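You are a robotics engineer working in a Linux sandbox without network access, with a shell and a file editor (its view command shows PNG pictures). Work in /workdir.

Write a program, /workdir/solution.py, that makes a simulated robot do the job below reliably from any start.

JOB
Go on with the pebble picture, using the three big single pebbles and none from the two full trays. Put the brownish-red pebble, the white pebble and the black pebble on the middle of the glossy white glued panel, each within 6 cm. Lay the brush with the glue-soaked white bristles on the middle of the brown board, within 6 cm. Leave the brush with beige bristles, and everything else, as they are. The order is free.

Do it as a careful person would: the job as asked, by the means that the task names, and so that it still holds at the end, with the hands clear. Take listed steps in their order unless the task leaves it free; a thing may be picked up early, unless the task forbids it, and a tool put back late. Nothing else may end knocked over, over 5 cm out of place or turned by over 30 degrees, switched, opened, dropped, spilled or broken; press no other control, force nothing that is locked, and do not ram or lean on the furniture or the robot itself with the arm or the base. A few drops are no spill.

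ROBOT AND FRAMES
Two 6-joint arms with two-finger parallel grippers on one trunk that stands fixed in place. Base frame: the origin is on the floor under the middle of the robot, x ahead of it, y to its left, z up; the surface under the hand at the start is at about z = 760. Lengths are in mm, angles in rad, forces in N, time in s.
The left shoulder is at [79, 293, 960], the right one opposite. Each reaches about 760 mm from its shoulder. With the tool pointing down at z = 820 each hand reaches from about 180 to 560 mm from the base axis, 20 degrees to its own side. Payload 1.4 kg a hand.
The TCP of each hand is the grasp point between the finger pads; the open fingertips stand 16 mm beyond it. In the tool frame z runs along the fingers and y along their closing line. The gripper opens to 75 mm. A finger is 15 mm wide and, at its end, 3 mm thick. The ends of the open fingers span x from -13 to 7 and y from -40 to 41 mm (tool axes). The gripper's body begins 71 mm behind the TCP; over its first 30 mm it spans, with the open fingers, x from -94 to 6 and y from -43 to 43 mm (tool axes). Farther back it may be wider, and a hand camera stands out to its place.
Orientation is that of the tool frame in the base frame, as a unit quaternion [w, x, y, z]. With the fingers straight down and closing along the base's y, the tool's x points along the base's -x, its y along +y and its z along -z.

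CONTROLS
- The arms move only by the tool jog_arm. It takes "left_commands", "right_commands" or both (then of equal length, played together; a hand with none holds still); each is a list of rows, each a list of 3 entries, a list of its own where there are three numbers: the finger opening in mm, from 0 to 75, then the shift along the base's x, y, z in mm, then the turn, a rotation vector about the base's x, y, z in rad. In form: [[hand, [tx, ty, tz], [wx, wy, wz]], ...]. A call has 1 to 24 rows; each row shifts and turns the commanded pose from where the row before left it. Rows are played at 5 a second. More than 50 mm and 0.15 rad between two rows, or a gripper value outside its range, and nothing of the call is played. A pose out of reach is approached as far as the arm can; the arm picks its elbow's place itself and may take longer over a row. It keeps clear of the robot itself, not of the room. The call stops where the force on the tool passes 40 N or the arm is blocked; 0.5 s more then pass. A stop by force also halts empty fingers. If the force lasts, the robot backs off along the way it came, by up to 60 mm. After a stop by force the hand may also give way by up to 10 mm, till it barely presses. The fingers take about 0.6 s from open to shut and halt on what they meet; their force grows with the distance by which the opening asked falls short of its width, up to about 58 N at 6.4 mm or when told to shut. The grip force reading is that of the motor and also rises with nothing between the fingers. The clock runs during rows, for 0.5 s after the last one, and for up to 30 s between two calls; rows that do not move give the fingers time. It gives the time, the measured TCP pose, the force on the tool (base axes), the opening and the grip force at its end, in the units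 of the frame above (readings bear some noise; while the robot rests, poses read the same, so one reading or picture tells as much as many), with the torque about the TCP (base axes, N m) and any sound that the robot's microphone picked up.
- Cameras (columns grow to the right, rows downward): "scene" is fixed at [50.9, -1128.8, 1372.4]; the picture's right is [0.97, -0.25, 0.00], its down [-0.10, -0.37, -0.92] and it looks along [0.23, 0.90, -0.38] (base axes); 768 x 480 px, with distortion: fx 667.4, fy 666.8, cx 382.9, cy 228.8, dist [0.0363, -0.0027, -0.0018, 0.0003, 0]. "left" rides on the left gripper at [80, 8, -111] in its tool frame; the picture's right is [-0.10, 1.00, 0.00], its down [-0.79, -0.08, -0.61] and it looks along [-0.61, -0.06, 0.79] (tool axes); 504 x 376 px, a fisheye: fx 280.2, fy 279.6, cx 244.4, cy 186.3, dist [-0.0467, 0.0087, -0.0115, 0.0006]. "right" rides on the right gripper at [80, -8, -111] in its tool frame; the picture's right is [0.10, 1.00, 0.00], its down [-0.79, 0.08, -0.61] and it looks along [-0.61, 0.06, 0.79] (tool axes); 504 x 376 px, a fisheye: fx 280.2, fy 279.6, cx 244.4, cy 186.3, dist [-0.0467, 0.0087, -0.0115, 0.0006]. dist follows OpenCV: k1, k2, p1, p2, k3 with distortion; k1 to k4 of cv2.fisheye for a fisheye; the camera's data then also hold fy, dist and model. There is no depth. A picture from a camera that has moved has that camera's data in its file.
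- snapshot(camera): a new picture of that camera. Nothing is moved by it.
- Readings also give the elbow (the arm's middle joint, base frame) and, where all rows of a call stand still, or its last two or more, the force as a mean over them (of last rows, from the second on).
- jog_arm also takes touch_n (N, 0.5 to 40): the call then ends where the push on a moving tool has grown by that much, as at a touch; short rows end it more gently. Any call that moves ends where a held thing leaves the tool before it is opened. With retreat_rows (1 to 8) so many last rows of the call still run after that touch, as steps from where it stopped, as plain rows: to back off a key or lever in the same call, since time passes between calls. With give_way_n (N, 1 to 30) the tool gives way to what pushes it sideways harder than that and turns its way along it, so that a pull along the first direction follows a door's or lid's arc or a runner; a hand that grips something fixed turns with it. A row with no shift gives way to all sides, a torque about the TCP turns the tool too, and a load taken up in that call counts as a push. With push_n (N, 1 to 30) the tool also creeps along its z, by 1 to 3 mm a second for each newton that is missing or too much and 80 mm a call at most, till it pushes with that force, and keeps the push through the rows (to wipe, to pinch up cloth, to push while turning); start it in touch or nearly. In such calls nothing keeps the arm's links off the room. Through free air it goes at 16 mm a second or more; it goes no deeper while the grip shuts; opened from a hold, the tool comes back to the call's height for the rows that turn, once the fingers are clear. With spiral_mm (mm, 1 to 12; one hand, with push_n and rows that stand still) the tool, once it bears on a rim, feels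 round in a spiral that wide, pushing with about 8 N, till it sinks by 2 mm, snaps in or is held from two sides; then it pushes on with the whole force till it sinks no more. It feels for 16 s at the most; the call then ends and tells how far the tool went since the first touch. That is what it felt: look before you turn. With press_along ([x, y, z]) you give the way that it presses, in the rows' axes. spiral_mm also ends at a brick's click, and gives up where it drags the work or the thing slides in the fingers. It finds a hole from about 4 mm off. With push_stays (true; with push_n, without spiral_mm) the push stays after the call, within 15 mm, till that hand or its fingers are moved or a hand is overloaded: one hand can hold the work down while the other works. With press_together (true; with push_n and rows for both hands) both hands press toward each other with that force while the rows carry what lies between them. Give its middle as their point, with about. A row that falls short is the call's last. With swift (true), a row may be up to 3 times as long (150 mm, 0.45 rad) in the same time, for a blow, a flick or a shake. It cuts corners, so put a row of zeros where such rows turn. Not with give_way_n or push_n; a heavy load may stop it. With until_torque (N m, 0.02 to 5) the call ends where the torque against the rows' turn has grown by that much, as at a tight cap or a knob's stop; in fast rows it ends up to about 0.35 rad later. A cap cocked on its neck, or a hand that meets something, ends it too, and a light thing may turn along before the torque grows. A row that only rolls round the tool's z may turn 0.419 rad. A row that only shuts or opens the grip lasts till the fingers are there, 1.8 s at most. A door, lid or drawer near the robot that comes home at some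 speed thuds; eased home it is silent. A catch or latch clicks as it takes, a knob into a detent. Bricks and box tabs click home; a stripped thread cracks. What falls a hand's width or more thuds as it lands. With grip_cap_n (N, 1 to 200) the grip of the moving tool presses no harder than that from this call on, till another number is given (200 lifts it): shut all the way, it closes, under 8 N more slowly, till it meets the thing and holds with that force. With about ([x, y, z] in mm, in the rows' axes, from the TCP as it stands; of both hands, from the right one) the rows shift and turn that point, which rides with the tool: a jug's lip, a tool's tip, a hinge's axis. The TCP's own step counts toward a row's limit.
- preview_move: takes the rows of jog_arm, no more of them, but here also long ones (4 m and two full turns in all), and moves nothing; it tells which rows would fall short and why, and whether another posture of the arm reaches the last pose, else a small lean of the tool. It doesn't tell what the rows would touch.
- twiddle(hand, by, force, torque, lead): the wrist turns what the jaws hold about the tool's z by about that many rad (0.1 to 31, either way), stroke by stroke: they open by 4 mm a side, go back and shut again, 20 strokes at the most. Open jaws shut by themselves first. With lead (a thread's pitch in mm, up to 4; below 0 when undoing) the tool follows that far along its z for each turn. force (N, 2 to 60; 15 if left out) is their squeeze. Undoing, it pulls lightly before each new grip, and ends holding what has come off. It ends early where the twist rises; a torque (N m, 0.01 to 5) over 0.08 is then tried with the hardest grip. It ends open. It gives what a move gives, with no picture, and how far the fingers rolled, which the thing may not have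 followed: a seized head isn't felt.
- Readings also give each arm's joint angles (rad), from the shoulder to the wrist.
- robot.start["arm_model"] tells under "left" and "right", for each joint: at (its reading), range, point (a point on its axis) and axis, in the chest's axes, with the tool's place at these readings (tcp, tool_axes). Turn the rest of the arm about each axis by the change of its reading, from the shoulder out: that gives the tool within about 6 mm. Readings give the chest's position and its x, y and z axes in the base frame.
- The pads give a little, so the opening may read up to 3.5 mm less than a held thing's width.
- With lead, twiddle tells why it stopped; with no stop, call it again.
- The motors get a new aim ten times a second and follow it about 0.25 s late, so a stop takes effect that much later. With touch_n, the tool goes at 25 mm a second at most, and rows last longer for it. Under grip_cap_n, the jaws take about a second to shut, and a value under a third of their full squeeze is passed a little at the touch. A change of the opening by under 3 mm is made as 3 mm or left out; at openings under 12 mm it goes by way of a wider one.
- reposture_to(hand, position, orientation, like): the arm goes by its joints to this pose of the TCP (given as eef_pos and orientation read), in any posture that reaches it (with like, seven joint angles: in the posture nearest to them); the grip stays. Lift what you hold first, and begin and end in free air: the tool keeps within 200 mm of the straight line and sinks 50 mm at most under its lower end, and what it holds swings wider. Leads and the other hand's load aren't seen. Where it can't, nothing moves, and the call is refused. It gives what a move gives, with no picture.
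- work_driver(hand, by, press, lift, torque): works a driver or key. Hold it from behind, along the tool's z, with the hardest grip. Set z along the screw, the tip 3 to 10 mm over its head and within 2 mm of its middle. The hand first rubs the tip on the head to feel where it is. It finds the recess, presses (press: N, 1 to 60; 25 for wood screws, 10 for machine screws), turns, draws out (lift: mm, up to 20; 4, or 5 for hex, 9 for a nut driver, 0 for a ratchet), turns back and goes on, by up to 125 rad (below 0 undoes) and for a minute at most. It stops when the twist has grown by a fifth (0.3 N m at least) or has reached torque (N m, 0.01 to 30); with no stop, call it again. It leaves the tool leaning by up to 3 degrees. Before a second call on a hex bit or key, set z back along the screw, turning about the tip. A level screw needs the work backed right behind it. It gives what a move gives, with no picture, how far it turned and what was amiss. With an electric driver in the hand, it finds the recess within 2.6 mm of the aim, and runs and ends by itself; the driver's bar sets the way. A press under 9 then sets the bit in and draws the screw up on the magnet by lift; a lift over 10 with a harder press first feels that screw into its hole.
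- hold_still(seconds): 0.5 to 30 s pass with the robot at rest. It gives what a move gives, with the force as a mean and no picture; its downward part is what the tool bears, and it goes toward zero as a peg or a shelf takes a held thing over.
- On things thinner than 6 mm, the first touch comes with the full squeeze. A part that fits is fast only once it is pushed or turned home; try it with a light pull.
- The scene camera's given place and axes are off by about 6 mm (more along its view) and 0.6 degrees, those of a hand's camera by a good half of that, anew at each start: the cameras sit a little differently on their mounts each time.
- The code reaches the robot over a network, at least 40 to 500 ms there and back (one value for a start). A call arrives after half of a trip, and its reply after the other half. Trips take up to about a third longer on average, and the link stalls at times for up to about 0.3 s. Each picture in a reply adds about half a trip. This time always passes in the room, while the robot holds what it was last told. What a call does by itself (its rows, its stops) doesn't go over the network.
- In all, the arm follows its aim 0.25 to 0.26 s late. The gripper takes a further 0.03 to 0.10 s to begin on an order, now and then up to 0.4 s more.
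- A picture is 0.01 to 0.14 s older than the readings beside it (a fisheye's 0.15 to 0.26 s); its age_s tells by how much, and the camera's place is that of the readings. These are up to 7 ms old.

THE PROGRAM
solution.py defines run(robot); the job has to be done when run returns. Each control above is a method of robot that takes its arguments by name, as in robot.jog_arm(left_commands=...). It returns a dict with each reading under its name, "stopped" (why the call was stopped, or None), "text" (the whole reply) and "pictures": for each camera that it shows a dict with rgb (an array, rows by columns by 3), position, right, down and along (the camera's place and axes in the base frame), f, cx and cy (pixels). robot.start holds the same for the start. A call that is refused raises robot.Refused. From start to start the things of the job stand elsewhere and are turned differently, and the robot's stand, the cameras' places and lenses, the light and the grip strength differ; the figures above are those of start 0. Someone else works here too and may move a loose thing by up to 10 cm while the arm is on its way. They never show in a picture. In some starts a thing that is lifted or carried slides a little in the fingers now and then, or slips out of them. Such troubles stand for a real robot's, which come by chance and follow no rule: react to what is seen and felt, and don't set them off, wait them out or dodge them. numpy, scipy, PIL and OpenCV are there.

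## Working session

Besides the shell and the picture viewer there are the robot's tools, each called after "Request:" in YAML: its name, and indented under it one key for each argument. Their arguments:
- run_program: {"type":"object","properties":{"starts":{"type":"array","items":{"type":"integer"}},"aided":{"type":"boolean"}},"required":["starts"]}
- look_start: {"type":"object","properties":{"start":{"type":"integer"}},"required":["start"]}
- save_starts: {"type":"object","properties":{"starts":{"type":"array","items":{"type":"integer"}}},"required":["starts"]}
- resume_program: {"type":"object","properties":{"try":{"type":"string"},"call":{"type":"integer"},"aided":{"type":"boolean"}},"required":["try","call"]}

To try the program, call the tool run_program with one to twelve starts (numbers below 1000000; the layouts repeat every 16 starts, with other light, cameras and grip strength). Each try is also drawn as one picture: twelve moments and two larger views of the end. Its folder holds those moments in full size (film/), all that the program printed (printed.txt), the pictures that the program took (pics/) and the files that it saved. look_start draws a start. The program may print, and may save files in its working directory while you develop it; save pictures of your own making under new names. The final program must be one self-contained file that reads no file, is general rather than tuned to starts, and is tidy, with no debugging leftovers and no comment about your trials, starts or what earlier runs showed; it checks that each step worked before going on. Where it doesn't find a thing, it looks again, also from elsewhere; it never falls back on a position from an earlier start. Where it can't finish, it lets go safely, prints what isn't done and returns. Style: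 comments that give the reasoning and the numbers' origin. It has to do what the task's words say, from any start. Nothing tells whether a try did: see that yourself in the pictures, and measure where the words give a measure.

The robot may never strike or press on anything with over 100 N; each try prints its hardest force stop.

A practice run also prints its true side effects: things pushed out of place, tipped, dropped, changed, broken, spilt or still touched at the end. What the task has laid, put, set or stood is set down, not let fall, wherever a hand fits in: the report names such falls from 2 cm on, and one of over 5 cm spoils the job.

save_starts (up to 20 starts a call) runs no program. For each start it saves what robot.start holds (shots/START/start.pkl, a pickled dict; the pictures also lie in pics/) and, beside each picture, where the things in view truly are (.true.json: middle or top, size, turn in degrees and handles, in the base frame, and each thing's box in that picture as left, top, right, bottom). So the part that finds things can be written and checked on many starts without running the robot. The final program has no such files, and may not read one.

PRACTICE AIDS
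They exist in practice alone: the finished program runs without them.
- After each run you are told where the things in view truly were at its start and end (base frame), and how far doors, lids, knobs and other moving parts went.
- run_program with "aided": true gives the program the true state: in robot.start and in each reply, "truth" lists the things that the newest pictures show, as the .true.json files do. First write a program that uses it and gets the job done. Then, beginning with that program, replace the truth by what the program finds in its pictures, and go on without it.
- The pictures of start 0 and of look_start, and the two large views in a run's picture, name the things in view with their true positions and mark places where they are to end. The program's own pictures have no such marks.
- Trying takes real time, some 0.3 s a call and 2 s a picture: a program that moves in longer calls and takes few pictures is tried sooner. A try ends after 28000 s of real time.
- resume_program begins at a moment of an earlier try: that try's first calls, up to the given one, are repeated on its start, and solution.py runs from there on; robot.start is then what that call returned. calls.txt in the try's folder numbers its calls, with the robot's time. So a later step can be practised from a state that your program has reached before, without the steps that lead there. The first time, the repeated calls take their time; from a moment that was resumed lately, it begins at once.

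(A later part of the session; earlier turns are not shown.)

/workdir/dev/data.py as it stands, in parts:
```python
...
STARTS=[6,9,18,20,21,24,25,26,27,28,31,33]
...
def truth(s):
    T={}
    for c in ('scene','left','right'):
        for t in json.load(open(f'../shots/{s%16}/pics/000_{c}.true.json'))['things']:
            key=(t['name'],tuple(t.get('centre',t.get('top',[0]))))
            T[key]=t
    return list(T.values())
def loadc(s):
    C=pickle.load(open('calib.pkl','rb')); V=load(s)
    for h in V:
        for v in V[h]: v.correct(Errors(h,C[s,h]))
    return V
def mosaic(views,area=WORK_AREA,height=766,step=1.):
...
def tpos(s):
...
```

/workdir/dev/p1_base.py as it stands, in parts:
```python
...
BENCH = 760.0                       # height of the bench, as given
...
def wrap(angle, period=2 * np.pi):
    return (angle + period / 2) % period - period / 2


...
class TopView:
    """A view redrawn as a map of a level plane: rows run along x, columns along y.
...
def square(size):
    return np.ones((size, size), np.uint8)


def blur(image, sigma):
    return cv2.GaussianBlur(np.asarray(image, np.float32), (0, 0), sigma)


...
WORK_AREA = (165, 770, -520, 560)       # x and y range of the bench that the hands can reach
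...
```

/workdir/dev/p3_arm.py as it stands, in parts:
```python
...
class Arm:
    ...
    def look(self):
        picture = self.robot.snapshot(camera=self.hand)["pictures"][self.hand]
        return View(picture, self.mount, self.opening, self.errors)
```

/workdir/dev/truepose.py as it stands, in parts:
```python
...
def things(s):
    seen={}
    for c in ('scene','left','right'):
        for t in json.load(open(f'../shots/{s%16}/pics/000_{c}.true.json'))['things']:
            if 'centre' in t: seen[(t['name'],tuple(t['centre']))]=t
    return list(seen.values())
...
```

View /tmp/m.png

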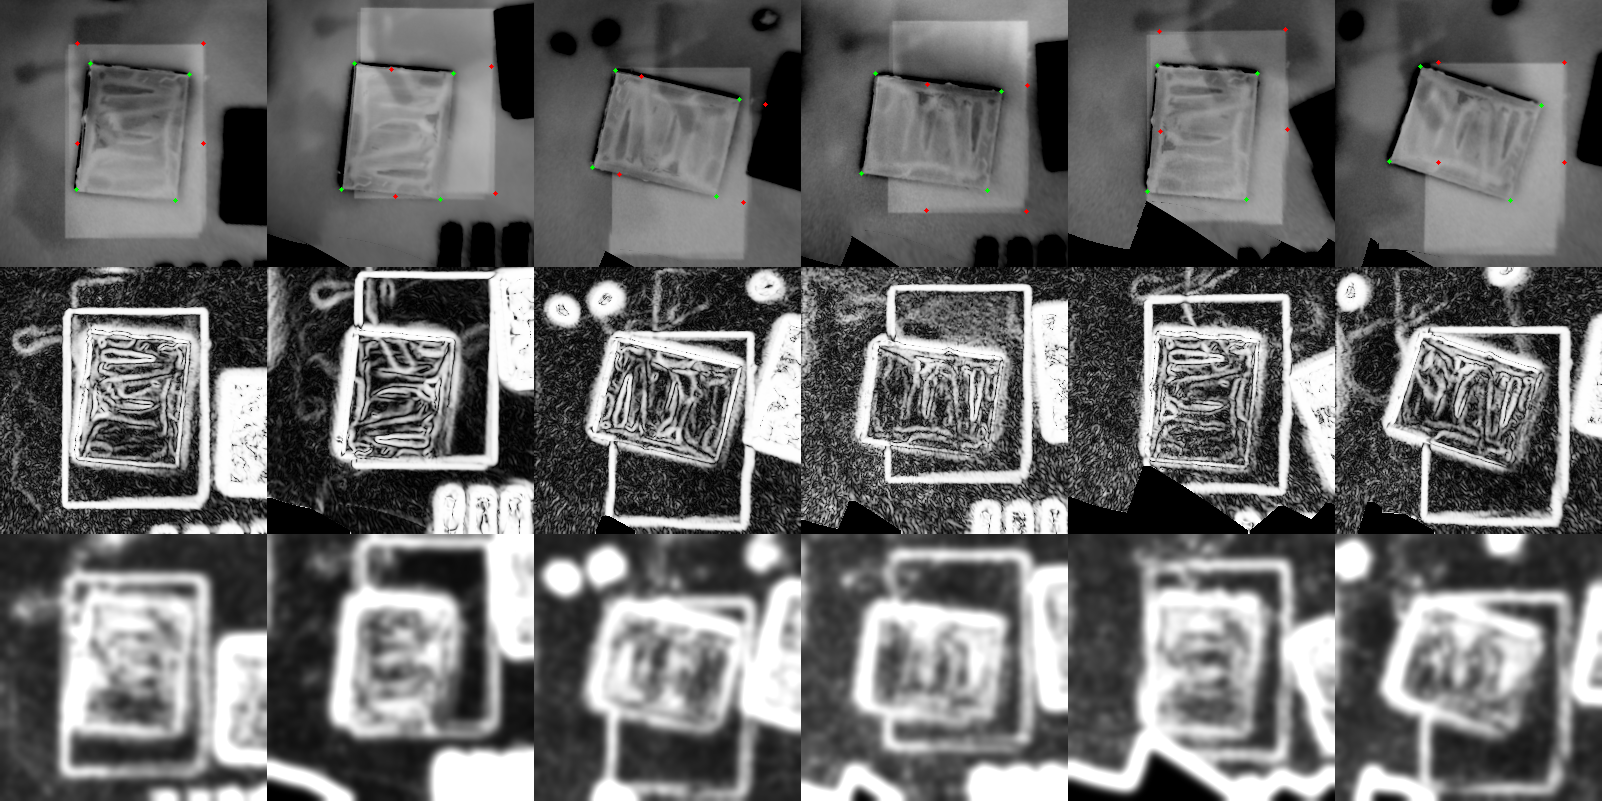

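```bash
cd /workdir/dev; export OMP_NUM_THREADS=1; cat > p2_see.py <<'E'


# ---------------------------------------------------------------------------------------------
# Finding things. Points of the bench are complex numbers here, x + iy, so a turn is a product.

# Ranges of (light, red, yellow) against the bench's own colour: the values measured in pictures,
# widened by the difference between sunlight and shade (about 0.5, 0.1, 0.1).
COLOURS = {
    "brownish-red": ((-1.7, 0.36, 0.05), (-0.1, 0.78, 0.45)),
    "black": ((-3.0, -0.02, -0.08), (-0.6, 0.32, 0.2)),
    "stone white": ((-0.7, 0.07, -0.02), (0.7, 0.33, 0.2)),
    "metal": ((-1.0, 0.04, -0.05), (0.9, 0.30, 0.2)),
    "glue white": ((-0.6, 0.05, -0.08), (0.9, 0.30, 0.15)),     # beige bristles: yellow 0.25 to 0.3
    "wood": ((-1.2, 0.18, 0.24), (0.4, 0.48, 0.62)),
    "brown": ((-1.9, 0.55, 0.45), (-0.3, 1.2, 1.6)),
}


def grid(x0, x1, y0, y1, step):
    return np.add.outer(np.arange(x0, x1 + 1e-6, step), 1j * np.arange(y0, y1 + 1e-6, step)).ravel()


def ellipse(length, width, count=32):
    angle = np.linspace(0, 2 * np.pi, count, endpoint=False)
    return length / 2 * np.cos(angle) + 0.5j * width * np.sin(angle)


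def rectangle(length, width):
    return np.array([1, -1, -1, 1]) * length / 2 + 0.5j * width * np.array([1, 1, -1, -1])


@dataclass(eq=False)
class Shape:
    """What a thing looks like from above, about its middle, with its length along x."""
    name: str
    corners: np.ndarray
    height: float               # of its outline over what it lies on
    parts: list                 # (look, points, share of them that must have it); the first is the main one
    step: float = 1.25          # mm to a cell of the maps in which it is sought
    faint: float = 0.01         # the slope of colour per mm from which an edge counts
    period: float = np.pi       # the turn after which it looks the same

    def __post_init__(self):
        self.radius = abs(self.corners).max()
        ring = np.append(self.corners, self.corners[0])
        run = np.r_[0, np.cumsum(abs(np.diff(ring)))]
        count = int(np.clip(run[-1] / 3, 32, 100))
        stops = (np.arange(count) + 0.5) * run[-1] / count
        self.outline = np.interp(stops, run, ring)
        along = np.interp(stops + 0.3, run, ring) - self.outline
        self.normals = 1j * along / abs(along)


def pebble(colour, name, length, width, height):
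    """A single pebble has plain ground around it; one in a full tray has not."""
    return Shape(name, ellipse(length, width), height / 2,
                 [(colour, np.r_[0, ellipse(8, 6, 4), ellipse(18, 13, 8)], 0.85),
                  ("plain", np.concatenate([ellipse(size, size, 12) for size in (52, 66, 80)]), 0.65)])


def brush(name, *bristles):
    side = np.array([-82 + 2j, -79 + 5.5j, -72 + 8j, -50 + 8.5j, -5 + 6.7j, 10 + 7.2j, 22 + 10j,
                     56 + 10.5j, 78 + 13j, 82 + 11j])
    return Shape(name, np.r_[side, side[::-1].conj()], 6,
                 [("wood", grid(-74, 30, -3, 3, 6), 0.9), ("metal", grid(41, 53, -5, 5, 5), 0.7), *bristles],
                 period=2 * np.pi)


# Sizes as measured in top views. The pebbles are 17, 15 and 12 high.
PEBBLES = [pebble("brownish-red", "brownish-red pebble", 32, 25, 17),
           pebble("stone white", "white pebble", 30, 24, 15),
           pebble("black", "black pebble", 31, 23, 12)]
ANY_BRUSH = brush("brush")
BRUSH = brush("glue brush", ("glue white", grid(62, 77, -6, 6, 4), 0.9))
# The streaks of its glue tell the panel from the white paper under it and from a bare panel.
PANEL = Shape("glued panel", rectangle(190, 150), 7,
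              [("glue white", grid(-80, 80, -60, 60, 20), 0.85), ("streaky", grid(-84, 84, -63, 63, 14), 0.95)],
              step=1.75, faint=0.005)
BOARD = Shape("brown board", rectangle(190, 170), 7, [("brown", grid(-88, 88, -78, 80, 19.5), 0.85)], step=1.75)


@dataclass
class Found:
    shape: Shape
    spot: complex
    yaw: float
    score: float

    def points(self, own):
        return self.spot + own * np.exp(1j * self.yaw)

    def own(self, points):
        return (points - self.spot) * np.exp(-1j * self.yaw)


class Map:
    """Views blended into one top view, each counting most where it shows the bench largest."""

    def __init__(self, views, area, height, step, bench=0):
        total = weights = 0
        for view in views:
            top = TopView(view, area, height, step)
            shared = top.seen & (weights > 0)
            if shared.sum() > 200:                  # the exposure differs from picture to picture
                top.colour[..., 0] -= np.median(top.colour[shared, 0] - total[shared, 0] / weights[shared])
            inside = cv2.distanceTransform(top.seen.astype(np.uint8), cv2.DIST_L2, 3) * step
            weight = top.sharpness**4 * np.minimum(inside / 25, 1)**2       # fade out over 25 mm
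            total, weights = total + top.colour * weight[..., None], weights + weight
        self.area, self.step, self.seen = area, step, weights > 0
        self.colour = (total / (weights[..., None] + 1e-20) - bench).astype(np.float32)
        # Slopes of the colours per mm. Squared as complex numbers they tell how an edge runs,
        # whichever side is the brighter; the blur lets a thin line count like a step.
        smooth = blur(self.colour, 0.8) * np.float32([1, 2, 2])
        slope = (np.gradient(smooth, axis=0) + 1j * np.gradient(smooth, axis=1)) / step
        slope *= cv2.erode(self.seen.astype(np.uint8), square(7))[..., None]
        squared = (slope**2).sum(2)
        self.edges = blur(np.dstack([squared.real, squared.imag]), 1)
        self.strength = blur((abs(slope)**2).sum(2), 1)

    def sample(self, image, points):
        cells = (np.atleast_2d(points) - complex(self.area[0], self.area[2])) / self.step
        cells = np.dstack([cells.imag, cells.real]).astype(np.float32)
        return np.concatenate([cv2.remap(image, cells[first:first + 30000], None, cv2.INTER_LINEAR)
                               for first in range(0, len(cells), 30000)])

    def having(self, look):
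        """1 where the map has that look."""
        if look == "plain":
            return blur(self.strength < 0.03**2, 1)
        if look == "streaky":
            light = self.colour[..., 0]
            ripple = blur(np.minimum(abs(blur(light, 0.7) - blur(light, 3)), 0.015), 3)
            return blur(ripple > 2.2 * np.percentile(ripple[self.seen], 25), 1)    # the bench's grain
        low, high = COLOURS[look]
        return (self.seen & (self.colour > low).all(2) & (self.colour < high).all(2)).astype(np.float32)

    def _outline_fit(self, shape, faint, spots, yaws):
        """[yaw, spot]: 1 where edges run all along the outline, 0 on plain or jumbled ground."""
        field = self.edges / (self.strength + faint**2)[..., None]
        fits = []
        for spin in np.exp(1j * yaws):
            edges, wanted = self.sample(field, spots[:, None] + shape.outline * spin), (shape.normals * spin)**2
            fits.append((edges[..., 0] @ wanted.real + edges[..., 1] @ wanted.imag) / len(wanted))
        return np.array(fits)

    def candidates(self, shape):
        """The likeliest places of a shape, best first, scored from 0 to 1 by outline and looks."""
        masks = [self.having(look) for look, _, _ in shape.parts]

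        def score(spots, yaws):
            scores = self._outline_fit(shape, shape.faint, spots, yaws)
            for mask, (_, points, needed) in zip(masks, shape.parts):
                shares = [self.sample(mask, spots[:, None] + points * spin).mean(1) for spin in np.exp(1j * yaws)]
                scores *= np.minimum(np.array(shares) / needed, 1)**2
            return scores

        spots = grid(*self.area, 2 * self.step)
        middle = blur(masks[0], abs(shape.corners.imag).max() / 2 / self.step)
        spots = spots[self.sample(middle, spots[:, None])[:, 0] > 0.55]
        if not len(spots):
            return []
        yaw_step = min(3 * self.step / shape.radius, 0.4)
        yaws = np.arange(0, shape.period, yaw_step)
        scores, found = score(spots, yaws), []
        while scores.max() > 0.2 and len(found) < 5:
            i, j = np.unravel_index(scores.argmax(), scores.shape)
            scores[:, abs(spots - spots[j]) < 20] = 0
            # For the exact place, strong edges count for more than faint ones.
            near = spots[j] + self.step * grid(-2, 2, -2, 2, 1 / 3)
            turns = yaws[i] + yaw_step * np.linspace(-1.5, 1.5, 13)
            fits = self._outline_fit(shape, 5 * shape.faint, near, turns)
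            i, j = np.unravel_index(fits.argmax(), fits.shape)
            found.append(Found(shape, near[j], turns[i], score(near[j:j + 1], turns[i:i + 1]).item()))
        return sorted(found, key=lambda f: -f.score)


def bench_colour(views):
    """The light blue bench fills most of the work area and is its bluest part."""
    chart = Map(views, WORK_AREA, BENCH, 4)
    colours = chart.colour[chart.seen]
    warmth = colours[:, 1] + colours[:, 2]
    return np.median(colours[warmth < np.percentile(warmth, 60)], 0)
E
cat > c6.py <<'E'
from data import *
for s in STARTS:
    V=loadc(s); D=tpos(s)
    for h in V:
        b=bench_colour(V[h]); t0=time.process_time(); line=''
        for sh in PEBBLES+[BRUSH,PANEL,BOARD]:
            m=Map(V[h],WORK_AREA,BENCH+sh.height,sh.step,b)
            C=m.candidates(sh); p,y=D.get(sh.name,(0,0))
            if sh is PEBBLES[1]:
                B=[f for f in m.candidates(ANY_BRUSH) if f.score>.6]
                C=[c for c in C if not any(abs(f.own(c.spot).imag)<14 and 25<f.own(c.spot).real<88 for f in B)]
            good=[c for c in C if abs(c.spot-p)<20]; bad=[c for c in C if abs(c.spot-p)>=20 and (sh not in [BRUSH] or abs(c.spot-p)>60)]
            line+=(' %.2f %4.1f %3.0f'%(good[0].score,abs(good[0].spot-p),np.degrees(wrap(good[0].yaw-y,sh.period))) if good else ' '+'-'*13)+(' x%.2f|'%bad[0].score if bad else '      |')
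            if bad and bad[0].score>.6: line+=str(np.round(bad[0].spot))
        print('%2d'%s,h[0],line,'%.1fs'%(time.process_time()-t0))
E
python c6.py
```

```text
 6 l  0.95  2.9  -2      | 0.85  2.6  -9 x0.41| 0.95  3.8  16 x0.36| 0.93  1.3   1      | 0.80  1.9   1 x0.47| 0.94  5.0   3 x0.36| 8.4s
 6 r  0.95  1.6   2      | 0.81  1.1 -12 x0.36| 0.96  0.3   9 x0.59| 0.80  1.9  -2      | 0.81  1.7  -1 x0.36| 0.92  7.4  -0 x0.81|(585+185j) 6.2s
 9 l  0.92  2.0  -4      | 0.85  0.7  -4 x0.39| 0.93  1.0  -1 x0.38| 0.94  1.2  -0 x0.45| 0.49  2.5   0 x0.39| 0.94  0.7   0 x0.41| 14.7s
 9 r  0.93  2.3  -4      | 0.80  2.9  -8 x0.56| 0.91  1.6   2 x0.50| 0.87  4.3  -2 x0.42| 0.61  4.5   0 x0.43| 0.93 10.1  -0 x0.54| 11.2s
18 l  0.95  3.3   7      | 0.83  1.9  -7 x0.56| 0.60  3.7   2 x0.47| 0.93  1.3  -1      | 0.83  4.1  -1 x0.44| 0.89  2.6  -0 x0.35| 7.8s
18 r  0.97  0.2   4      | 0.88  1.2   1 x0.36| 0.80  1.5 -11 x0.45| 0.92  0.8  -0      | 0.88  1.2  -0 x0.49| 0.92  4.2   0 x0.34| 6.3s
20 l  0.95  2.8   2      | 0.79  2.5   5 x0.33| 0.95  3.0  10 x0.28| 0.94  2.6   0      | 0.78  3.6   1 x0.61|(643-121j) 0.93  4.0   1      | 7.7s
20 r  0.95  1.8   2      | 0.88  2.1 -12 x0.39| 0.94  1.8   3 x0.38| 0.92  4.7   1      | 0.40  2.1   0 x0.32| 0.94  8.2   1 x0.44| 6.1s
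21 l  0.96  1.9  -5      | 0.89  0.7  -4 x0.34| 0.93  1.9 -25 x0.28| 0.94  1.7  -0      | 0.60  2.7   0 x0.31| 0.94  2.3   1 x0.52| 7.1s
21 r  0.94  2.5  -8      | 0.82  3.5  -4 x0.32| 0.92  0.6  -4 x0.39| 0.83  3.4  -0      | 0.52  4.7  -1 x0.33| 0.91 11.3  -0 x0.48| 6.1s
24 l  0.94  4.3  -5      | 0.76  2.8   0 x0.42| 0.56  6.2   7 x0.61|(743+206j) 0.90  2.3  -1 x0.54| 0.49  8.6   1 x0.34| 0.87  2.2  -0      | 12.0s
24 r  0.95  1.2   5      | 0.85  3.5 -14 x0.36| 0.94  1.5   3 x0.59| 0.88  3.4   0 x0.31| 0.20  3.8  -1      | 0.95  8.3  -0 x0.59| 9.8s
25 l  0.93  1.6  -4 x0.18| 0.85  1.4  -8 x0.68|(669+491j) 0.94  0.7  -5 x0.37| 0.94  0.7   0      | 0.74  3.0   0 x0.46| 0.95  0.9   0 x0.39| 6.0s
25 r  0.94  1.3  -4      | 0.84  2.3  -4 x0.58| 0.94  1.1  -1 x0.48| 0.85  2.6  -2      | 0.86  3.7   0 x0.53| 0.92  8.8  -0 x0.66|(592+110j) 5.2s
26 l  0.96  0.3   2      | 0.77  2.2  -8 x0.32| 0.90  0.4  -1 x0.54| 0.93  1.8   1      | 0.65  1.2   0 x0.34| 0.94  3.1   2 x0.48| 6.5s
26 r  0.96  1.6  12      | 0.81  0.1  -8 x0.36| 0.94  0.3   2 x0.50| 0.82  2.3   1      | 0.49  3.8   0 x0.32| 0.91 12.3   1 x0.69|(612+166j) 6.1s
27 l  0.95  2.7 -10      | 0.88  1.4  -6 x0.53| 0.94  2.3  15 x0.48| 0.93  1.5  -0 x0.06| 0.64  1.7  -0 x0.52| 0.93  2.9   1 x0.47| 6.3s
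27 r  0.96  2.0  -3      | 0.82  3.3   9 x0.41| 0.94  2.8   8 x0.57| 0.87  3.2   1      | 0.54  1.9  -0 x0.57| 0.92  6.4   0 x0.52| 5.6s
28 l  0.96  1.7   9      | 0.85  1.1 -12 x0.39| 0.93  2.5   5 x0.53| 0.91  0.7   0      | 0.87  2.9   1 x0.41| 0.93  1.4   0 x0.40| 6.4s
28 r  0.96  1.5   5      | 0.86  3.3  -8 x0.38| 0.95  0.5  -2 x0.52| 0.84  2.3   0      | 0.72  5.0  -0 x0.47| 0.91  9.4  -1 x0.63|(474+142j) 5.6s
31 l  0.89  2.8  -1      | 0.80  2.5  -1 x0.44| 0.96  3.5  30 x0.39| 0.94  2.6   0      | 0.50  8.5  -1 x0.33| 0.95  3.6   0 x0.43| 6.3s
31 r  0.95  1.5  13      | 0.88  1.7 -19 x0.43| 0.95  1.3   6 x0.44| 0.90  3.6   1      | 0.65  2.6  -1 x0.42| 0.95  6.9   0 x0.40| 5.9s
33 l  0.94  3.9  26      | 0.88  2.4  -2 x0.33| 0.94  4.7   9 x0.44| 0.93  1.0  -0      | 0.56  5.9  -0 x0.42| 0.94  3.4  -0 x0.34| 6.8s
33 r  0.96  2.9   5      | 0.89  2.9 -12 x0.34| 0.96  2.1   5 x0.55| 0.91  2.9  -0      | 0.51  4.0  -0 x0.24| 0.93  6.6  -0 x0.62|(515+135j) 6.1s
```

```bash
cd /workdir/dev; export OMP_NUM_THREADS=1; cat > c9.py <<'E'
from data import *
P2=Shape("p",PANEL.corners,7,PANEL.parts[:1],step=1.75,faint=.005)
for s in STARTS:
    V=loadc(s); D=tpos(s)
    for h in V:
        b=bench_colour(V[h]); line=''
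        m=Map(V[h],WORK_AREA,767,1.75,b); light=m.colour[...,0]
        rip=blur(np.minimum(abs(blur(light,1)-blur(light,3.5)),.015),3)
        line+='grain %.4f '%np.percentile(rip[m.seen],25)
        C=m.candidates(P2); p=D['glued panel'][0]
        good=[c for c in C if abs(c.spot-p)<20][:1]; bare=[c for c in C if c.spot.imag>300][:1]; oth=[c for c in C if c.spot.imag<300 and abs(c.spot-p)>=20][:2]
        for tag,L in(('G',good),('x',oth),('B',bare)):
            for c in L:
                r=m.sample(rip,c.points(grid(-70,70,-50,50,10)))
                line+=' %s %.2f [%2.0f %2.0f %3.0f]'%(tag,c.score,*(np.percentile(r,[10,25,50])*1e4))
        print('%2d'%s,h[0],line)
E
python c9.py
```

```text
 6 l grain 0.0021  G 0.83 [49 64  85] B 0.94 [11 13  16]
 6 r grain 0.0022  G 0.81 [52 73  90] x 0.47 [10 16  53] x 0.46 [10 18  56]
 9 l grain 0.0036  G 0.81 [56 71  91] x 0.50 [73 89 112] B 0.88 [25 28  35]
 9 r grain 0.0037  G 0.84 [59 78  97] x 0.55 [63 82 100] x 0.54 [76 88 102]
18 l grain 0.0019  G 0.83 [50 69  86] B 0.93 [ 9 11  14]
18 r grain 0.0026  G 0.88 [66 89 101] x 0.49 [64 85 101] x 0.47 [10 12  18]
20 l grain 0.0020  G 0.80 [48 66  84] x 0.68 [46 59  80] x 0.60 [59 80 103] B 0.94 [11 13  16]
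20 r grain 0.0033  G 0.74 [51 66  87] x 0.53 [43 86 109] x 0.50 [50 68  86] B 0.63 [35 41  48]
21 l grain 0.0029  G 0.80 [50 70  90] B 0.91 [22 26  30]
21 r grain 0.0032  G 0.74 [59 74  93] x 0.48 [61 79  97] x 0.45 [58 74  94]
24 l grain 0.0035  G 0.73 [57 74  93] x 0.58 [48 74  99] B 0.91 [19 22  28]
24 r grain 0.0044  G 0.73 [54 72  90] x 0.56 [46 72  90] x 0.49 [62 78  93]
25 l grain 0.0025  G 0.84 [52 69  89] B 0.92 [16 19  23]
25 r grain 0.0028  G 0.86 [67 79  97] x 0.56 [67 83 103] x 0.53 [78 91 108]
26 l grain 0.0031  G 0.90 [52 70  89] B 0.93 [18 20  24]
26 r grain 0.0033  G 0.82 [56 70  87] x 0.52 [19 39  71] x 0.49 [54 69  91]
27 l grain 0.0024  G 0.72 [48 68  85] x 0.59 [25 45  73] B 0.94 [14 16  17]
27 r grain 0.0031  G 0.73 [50 74  97] x 0.58 [85 101 113] x 0.57 [58 84 110]
28 l grain 0.0020  G 0.88 [51 67  85] B 0.92 [12 14  17]
28 r grain 0.0023  G 0.72 [60 71  92] x 0.50 [12 55  86] x 0.49 [ 8 14  62]
31 l grain 0.0026  G 0.78 [43 59  75] x 0.48 [43 60  77] B 0.91 [17 19  22]
31 r grain 0.0026  G 0.81 [52 65  88] x 0.57 [51 66  90] x 0.50 [52 66  87] B 0.70 [23 29  38]
33 l grain 0.0029  G 0.78 [50 64  86] x 0.49 [37 55  85] B 0.93 [16 19  22]
33 r grain 0.0035  G 0.83 [54 73  91] x 0.48 [42 61  91] x 0.47 [51 72  92] B 0.69 [33 39  48]
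```

```bash
cd /workdir/dev; export OMP_NUM_THREADS=1; python - <<'E'
from data import *
import collections
N=collections.defaultdict(list)
for s in range(16):
    for t in truth(s):
        if 'pebble' in t['name'] : continue
        N[t['name']].append(t)
for k,v in N.items():
    c=np.array([t.get('centre',t.get('top')) for t in v]); print(k,len(v),v[0]['size'],v[0].get('foot_top_z'),c.min(0),c.max(0))
for s in range(16):
    D=tpos(s); print(s,' '.join('%s(%d,%d,%d)'%(k[:3],v[0].real,v[0].imag,np.degrees(v[1])) for k,v in sorted(D.items())))
E
```

```text
glued panel 27 [144.0, 186.0] None [ 482. -154.  764.] [611. -20. 768.]
glue brush 16 [165.0, 24.0, 9.0] [759.0, 769.0] [209. 160. 764.] [409. 308. 764.]
brown board 16 [160.0, 180.0] None [475. 112. 768.] [627. 237. 768.]
painted board 10 [170.0, 200.0, 8.0] [760.0, 768.0] [476. 110. 764.] [632. 242. 764.]
paint brush 7 [165.0, 19.0, 9.0] [759.0, 769.0] [385. 399. 764.] [435. 499. 764.]
bare panel 7 [149.0, 191.0, 8.0] [760.0, 768.0] [515. 350. 764.] [565. 450. 764.]Traceback (most recent call last):
  File "<stdin>", line 9, in <module>
KeyError: 'size'
```

View /workdir/shots/2/pics/000_scene.png

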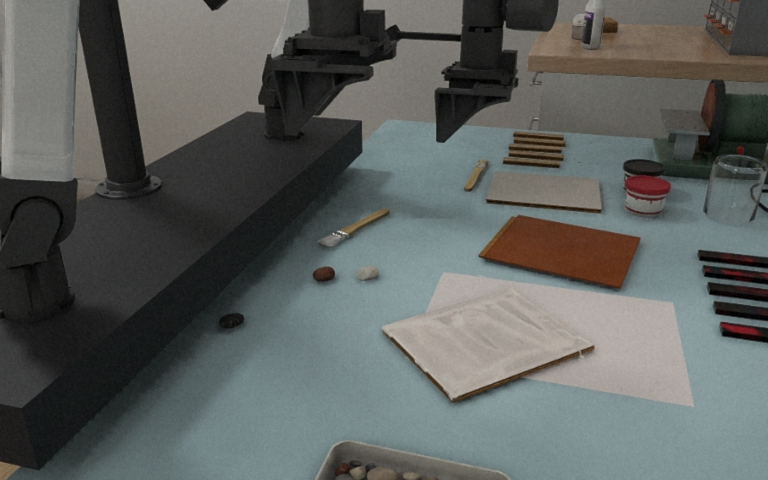

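```bash
cd /workdir/dev; export OMP_NUM_THREADS=1; python - <<'E'
from data import *
import collections
N=collections.defaultdict(list)
for s in range(16):
    for t in truth(s):
        if 'pebble' in t['name'] : continue
        N[t['name']].append(t)
for k,v in list(N.items())[6:]:
    if 'size' not in v[0]: print(k,str(v[0])[:200]); continue
    c=np.array([t.get('centre',t.get('top')) for t in v]); print(k,len(v),v[0]['size'],v[0].get('foot_top_z'),c.min(0),c.max(0))
for s in range(16):
    D=tpos(s); print(s,' '.join('%s(%d,%d,%d)'%(k[:7],v[0].real,v[0].imag,np.degrees(v[1])) for k,v in sorted(D.items())))
E
cat > c10.py <<'E'
from data import *
out=[]
for s in (9,21,26):
    V=loadc(s); row=[]
    for h in V:
        m=Map(V[h],WORK_AREA,767,2.,bench_colour(V[h]))
        im=mosaic(V[h],step=2.).copy()
        busy=blur(1-m.having('plain'),7)>.55
        im[busy]=im[busy]//2+[120,0,0]
        row.append(im[::-1,::-1])
    out.append(np.hstack(row))
cv2.imwrite('/tmp/m.png',np.vstack(out)[...,::-1])
E
python c10.py
```

```text
paper sheet {'name': 'paper sheet', 'centre': [550.0, -100.0, 760.0], 'corners': [[698.0, -205.0, 761.0], [699.0, 5.0, 760.0], [402.0, 5.0, 760.0], [401.0, -205.0, 761.0]], 'top_z': 761.0, 'own_corners': [[402.0,
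lid 1 [72.0, 72.0, 10.0] [801.0, 811.0] [680. 360. 806.] [680. 360. 806.]
red paint pot 1 [64.0, 64.0, 47.0] [760.0, 807.0] [680. 360. 784.] [680. 360. 784.]
0 black p(240,-167,148) brown b(488,144,98) brownis(320,-117,-68) glue br(299,225,142) glued p(521,-152,227) white p(227,85,-111)
1 black p(244,-175,-154) brown b(536,138,-13) brownis(360,-96,-125) glue br(295,247,87) glued p(571,-136,62) white p(341,18,102)
2 black p(182,-146,53) brown b(559,167,-11) brownis(250,-9,-140) glue br(241,160,-110) glued p(482,-98,225) white p(305,12,-134)
3 black p(226,-119,99) brown b(493,148,186) brownis(313,-28,-154) glue br(291,308,93) glued p(495,-122,54) white p(356,56,-1)
4 black p(252,-158,-155) brown b(627,127,204) brownis(281,-29,102) glue br(409,162,57) glued p(602,-125,-5) white p(372,-37,102)
5 black p(391,-227,177) brown b(537,237,258) brownis(356,7,126) glue br(277,209,5) glued p(555,-51,252) white p(256,72,-47)
6 black p(263,-201,-154) brown b(606,191,14) brownis(285,-106,109) glue br(278,260,159) glued p(600,-87,129) white p(229,115,-175)
7 black p(273,-54,81) brown b(547,213,-2) brownis(295,3,138) glue br(323,278,-130) glued p(562,-23,11) white p(249,117,-59)
8 black p(262,-289,149) brown b(523,161,186) brownis(236,-129,102) glue br(327,173,-90) glued p(569,-93,262) white p(254,51,132)
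9 black p(254,-46,157) brown b(597,131,101) brownis(370,-12,108) glue br(308,199,-155) glued p(578,-97,189) white p(291,118,-54)
10 black p(356,-258,112) brown b(619,189,98) brownis(332,17,5) glue br(284,262,-18) glued p(611,-77,188) white p(203,-15,130)
11 black p(201,-250,-164) brown b(593,180,267) brownis(314,-81,-39) glue br(266,241,-33) glued p(533,-57,-6) white p(257,140,-117)
12 black p(244,-197,-168) brown b(475,168,97) brownis(295,-35,72) glue br(209,229,-83) glued p(588,-95,175) white p(355,6,-36)
13 black p(218,-88,63) brown b(610,212,-14) brownis(260,30,-78) glue br(274,295,134) glued p(539,-84,-3) white p(348,-9,-135)
14 black p(273,-224,-144) brown b(505,154,-84) brownis(269,-47,44) glue br(226,269,-122) glued p(487,-98,26) white p(327,91,-117)
15 black p(414,-284,53) brown b(543,112,163) brownis(395,-220,115) glue br(334,189,40) glued p(548,-125,77) white p(375,25,126)
```

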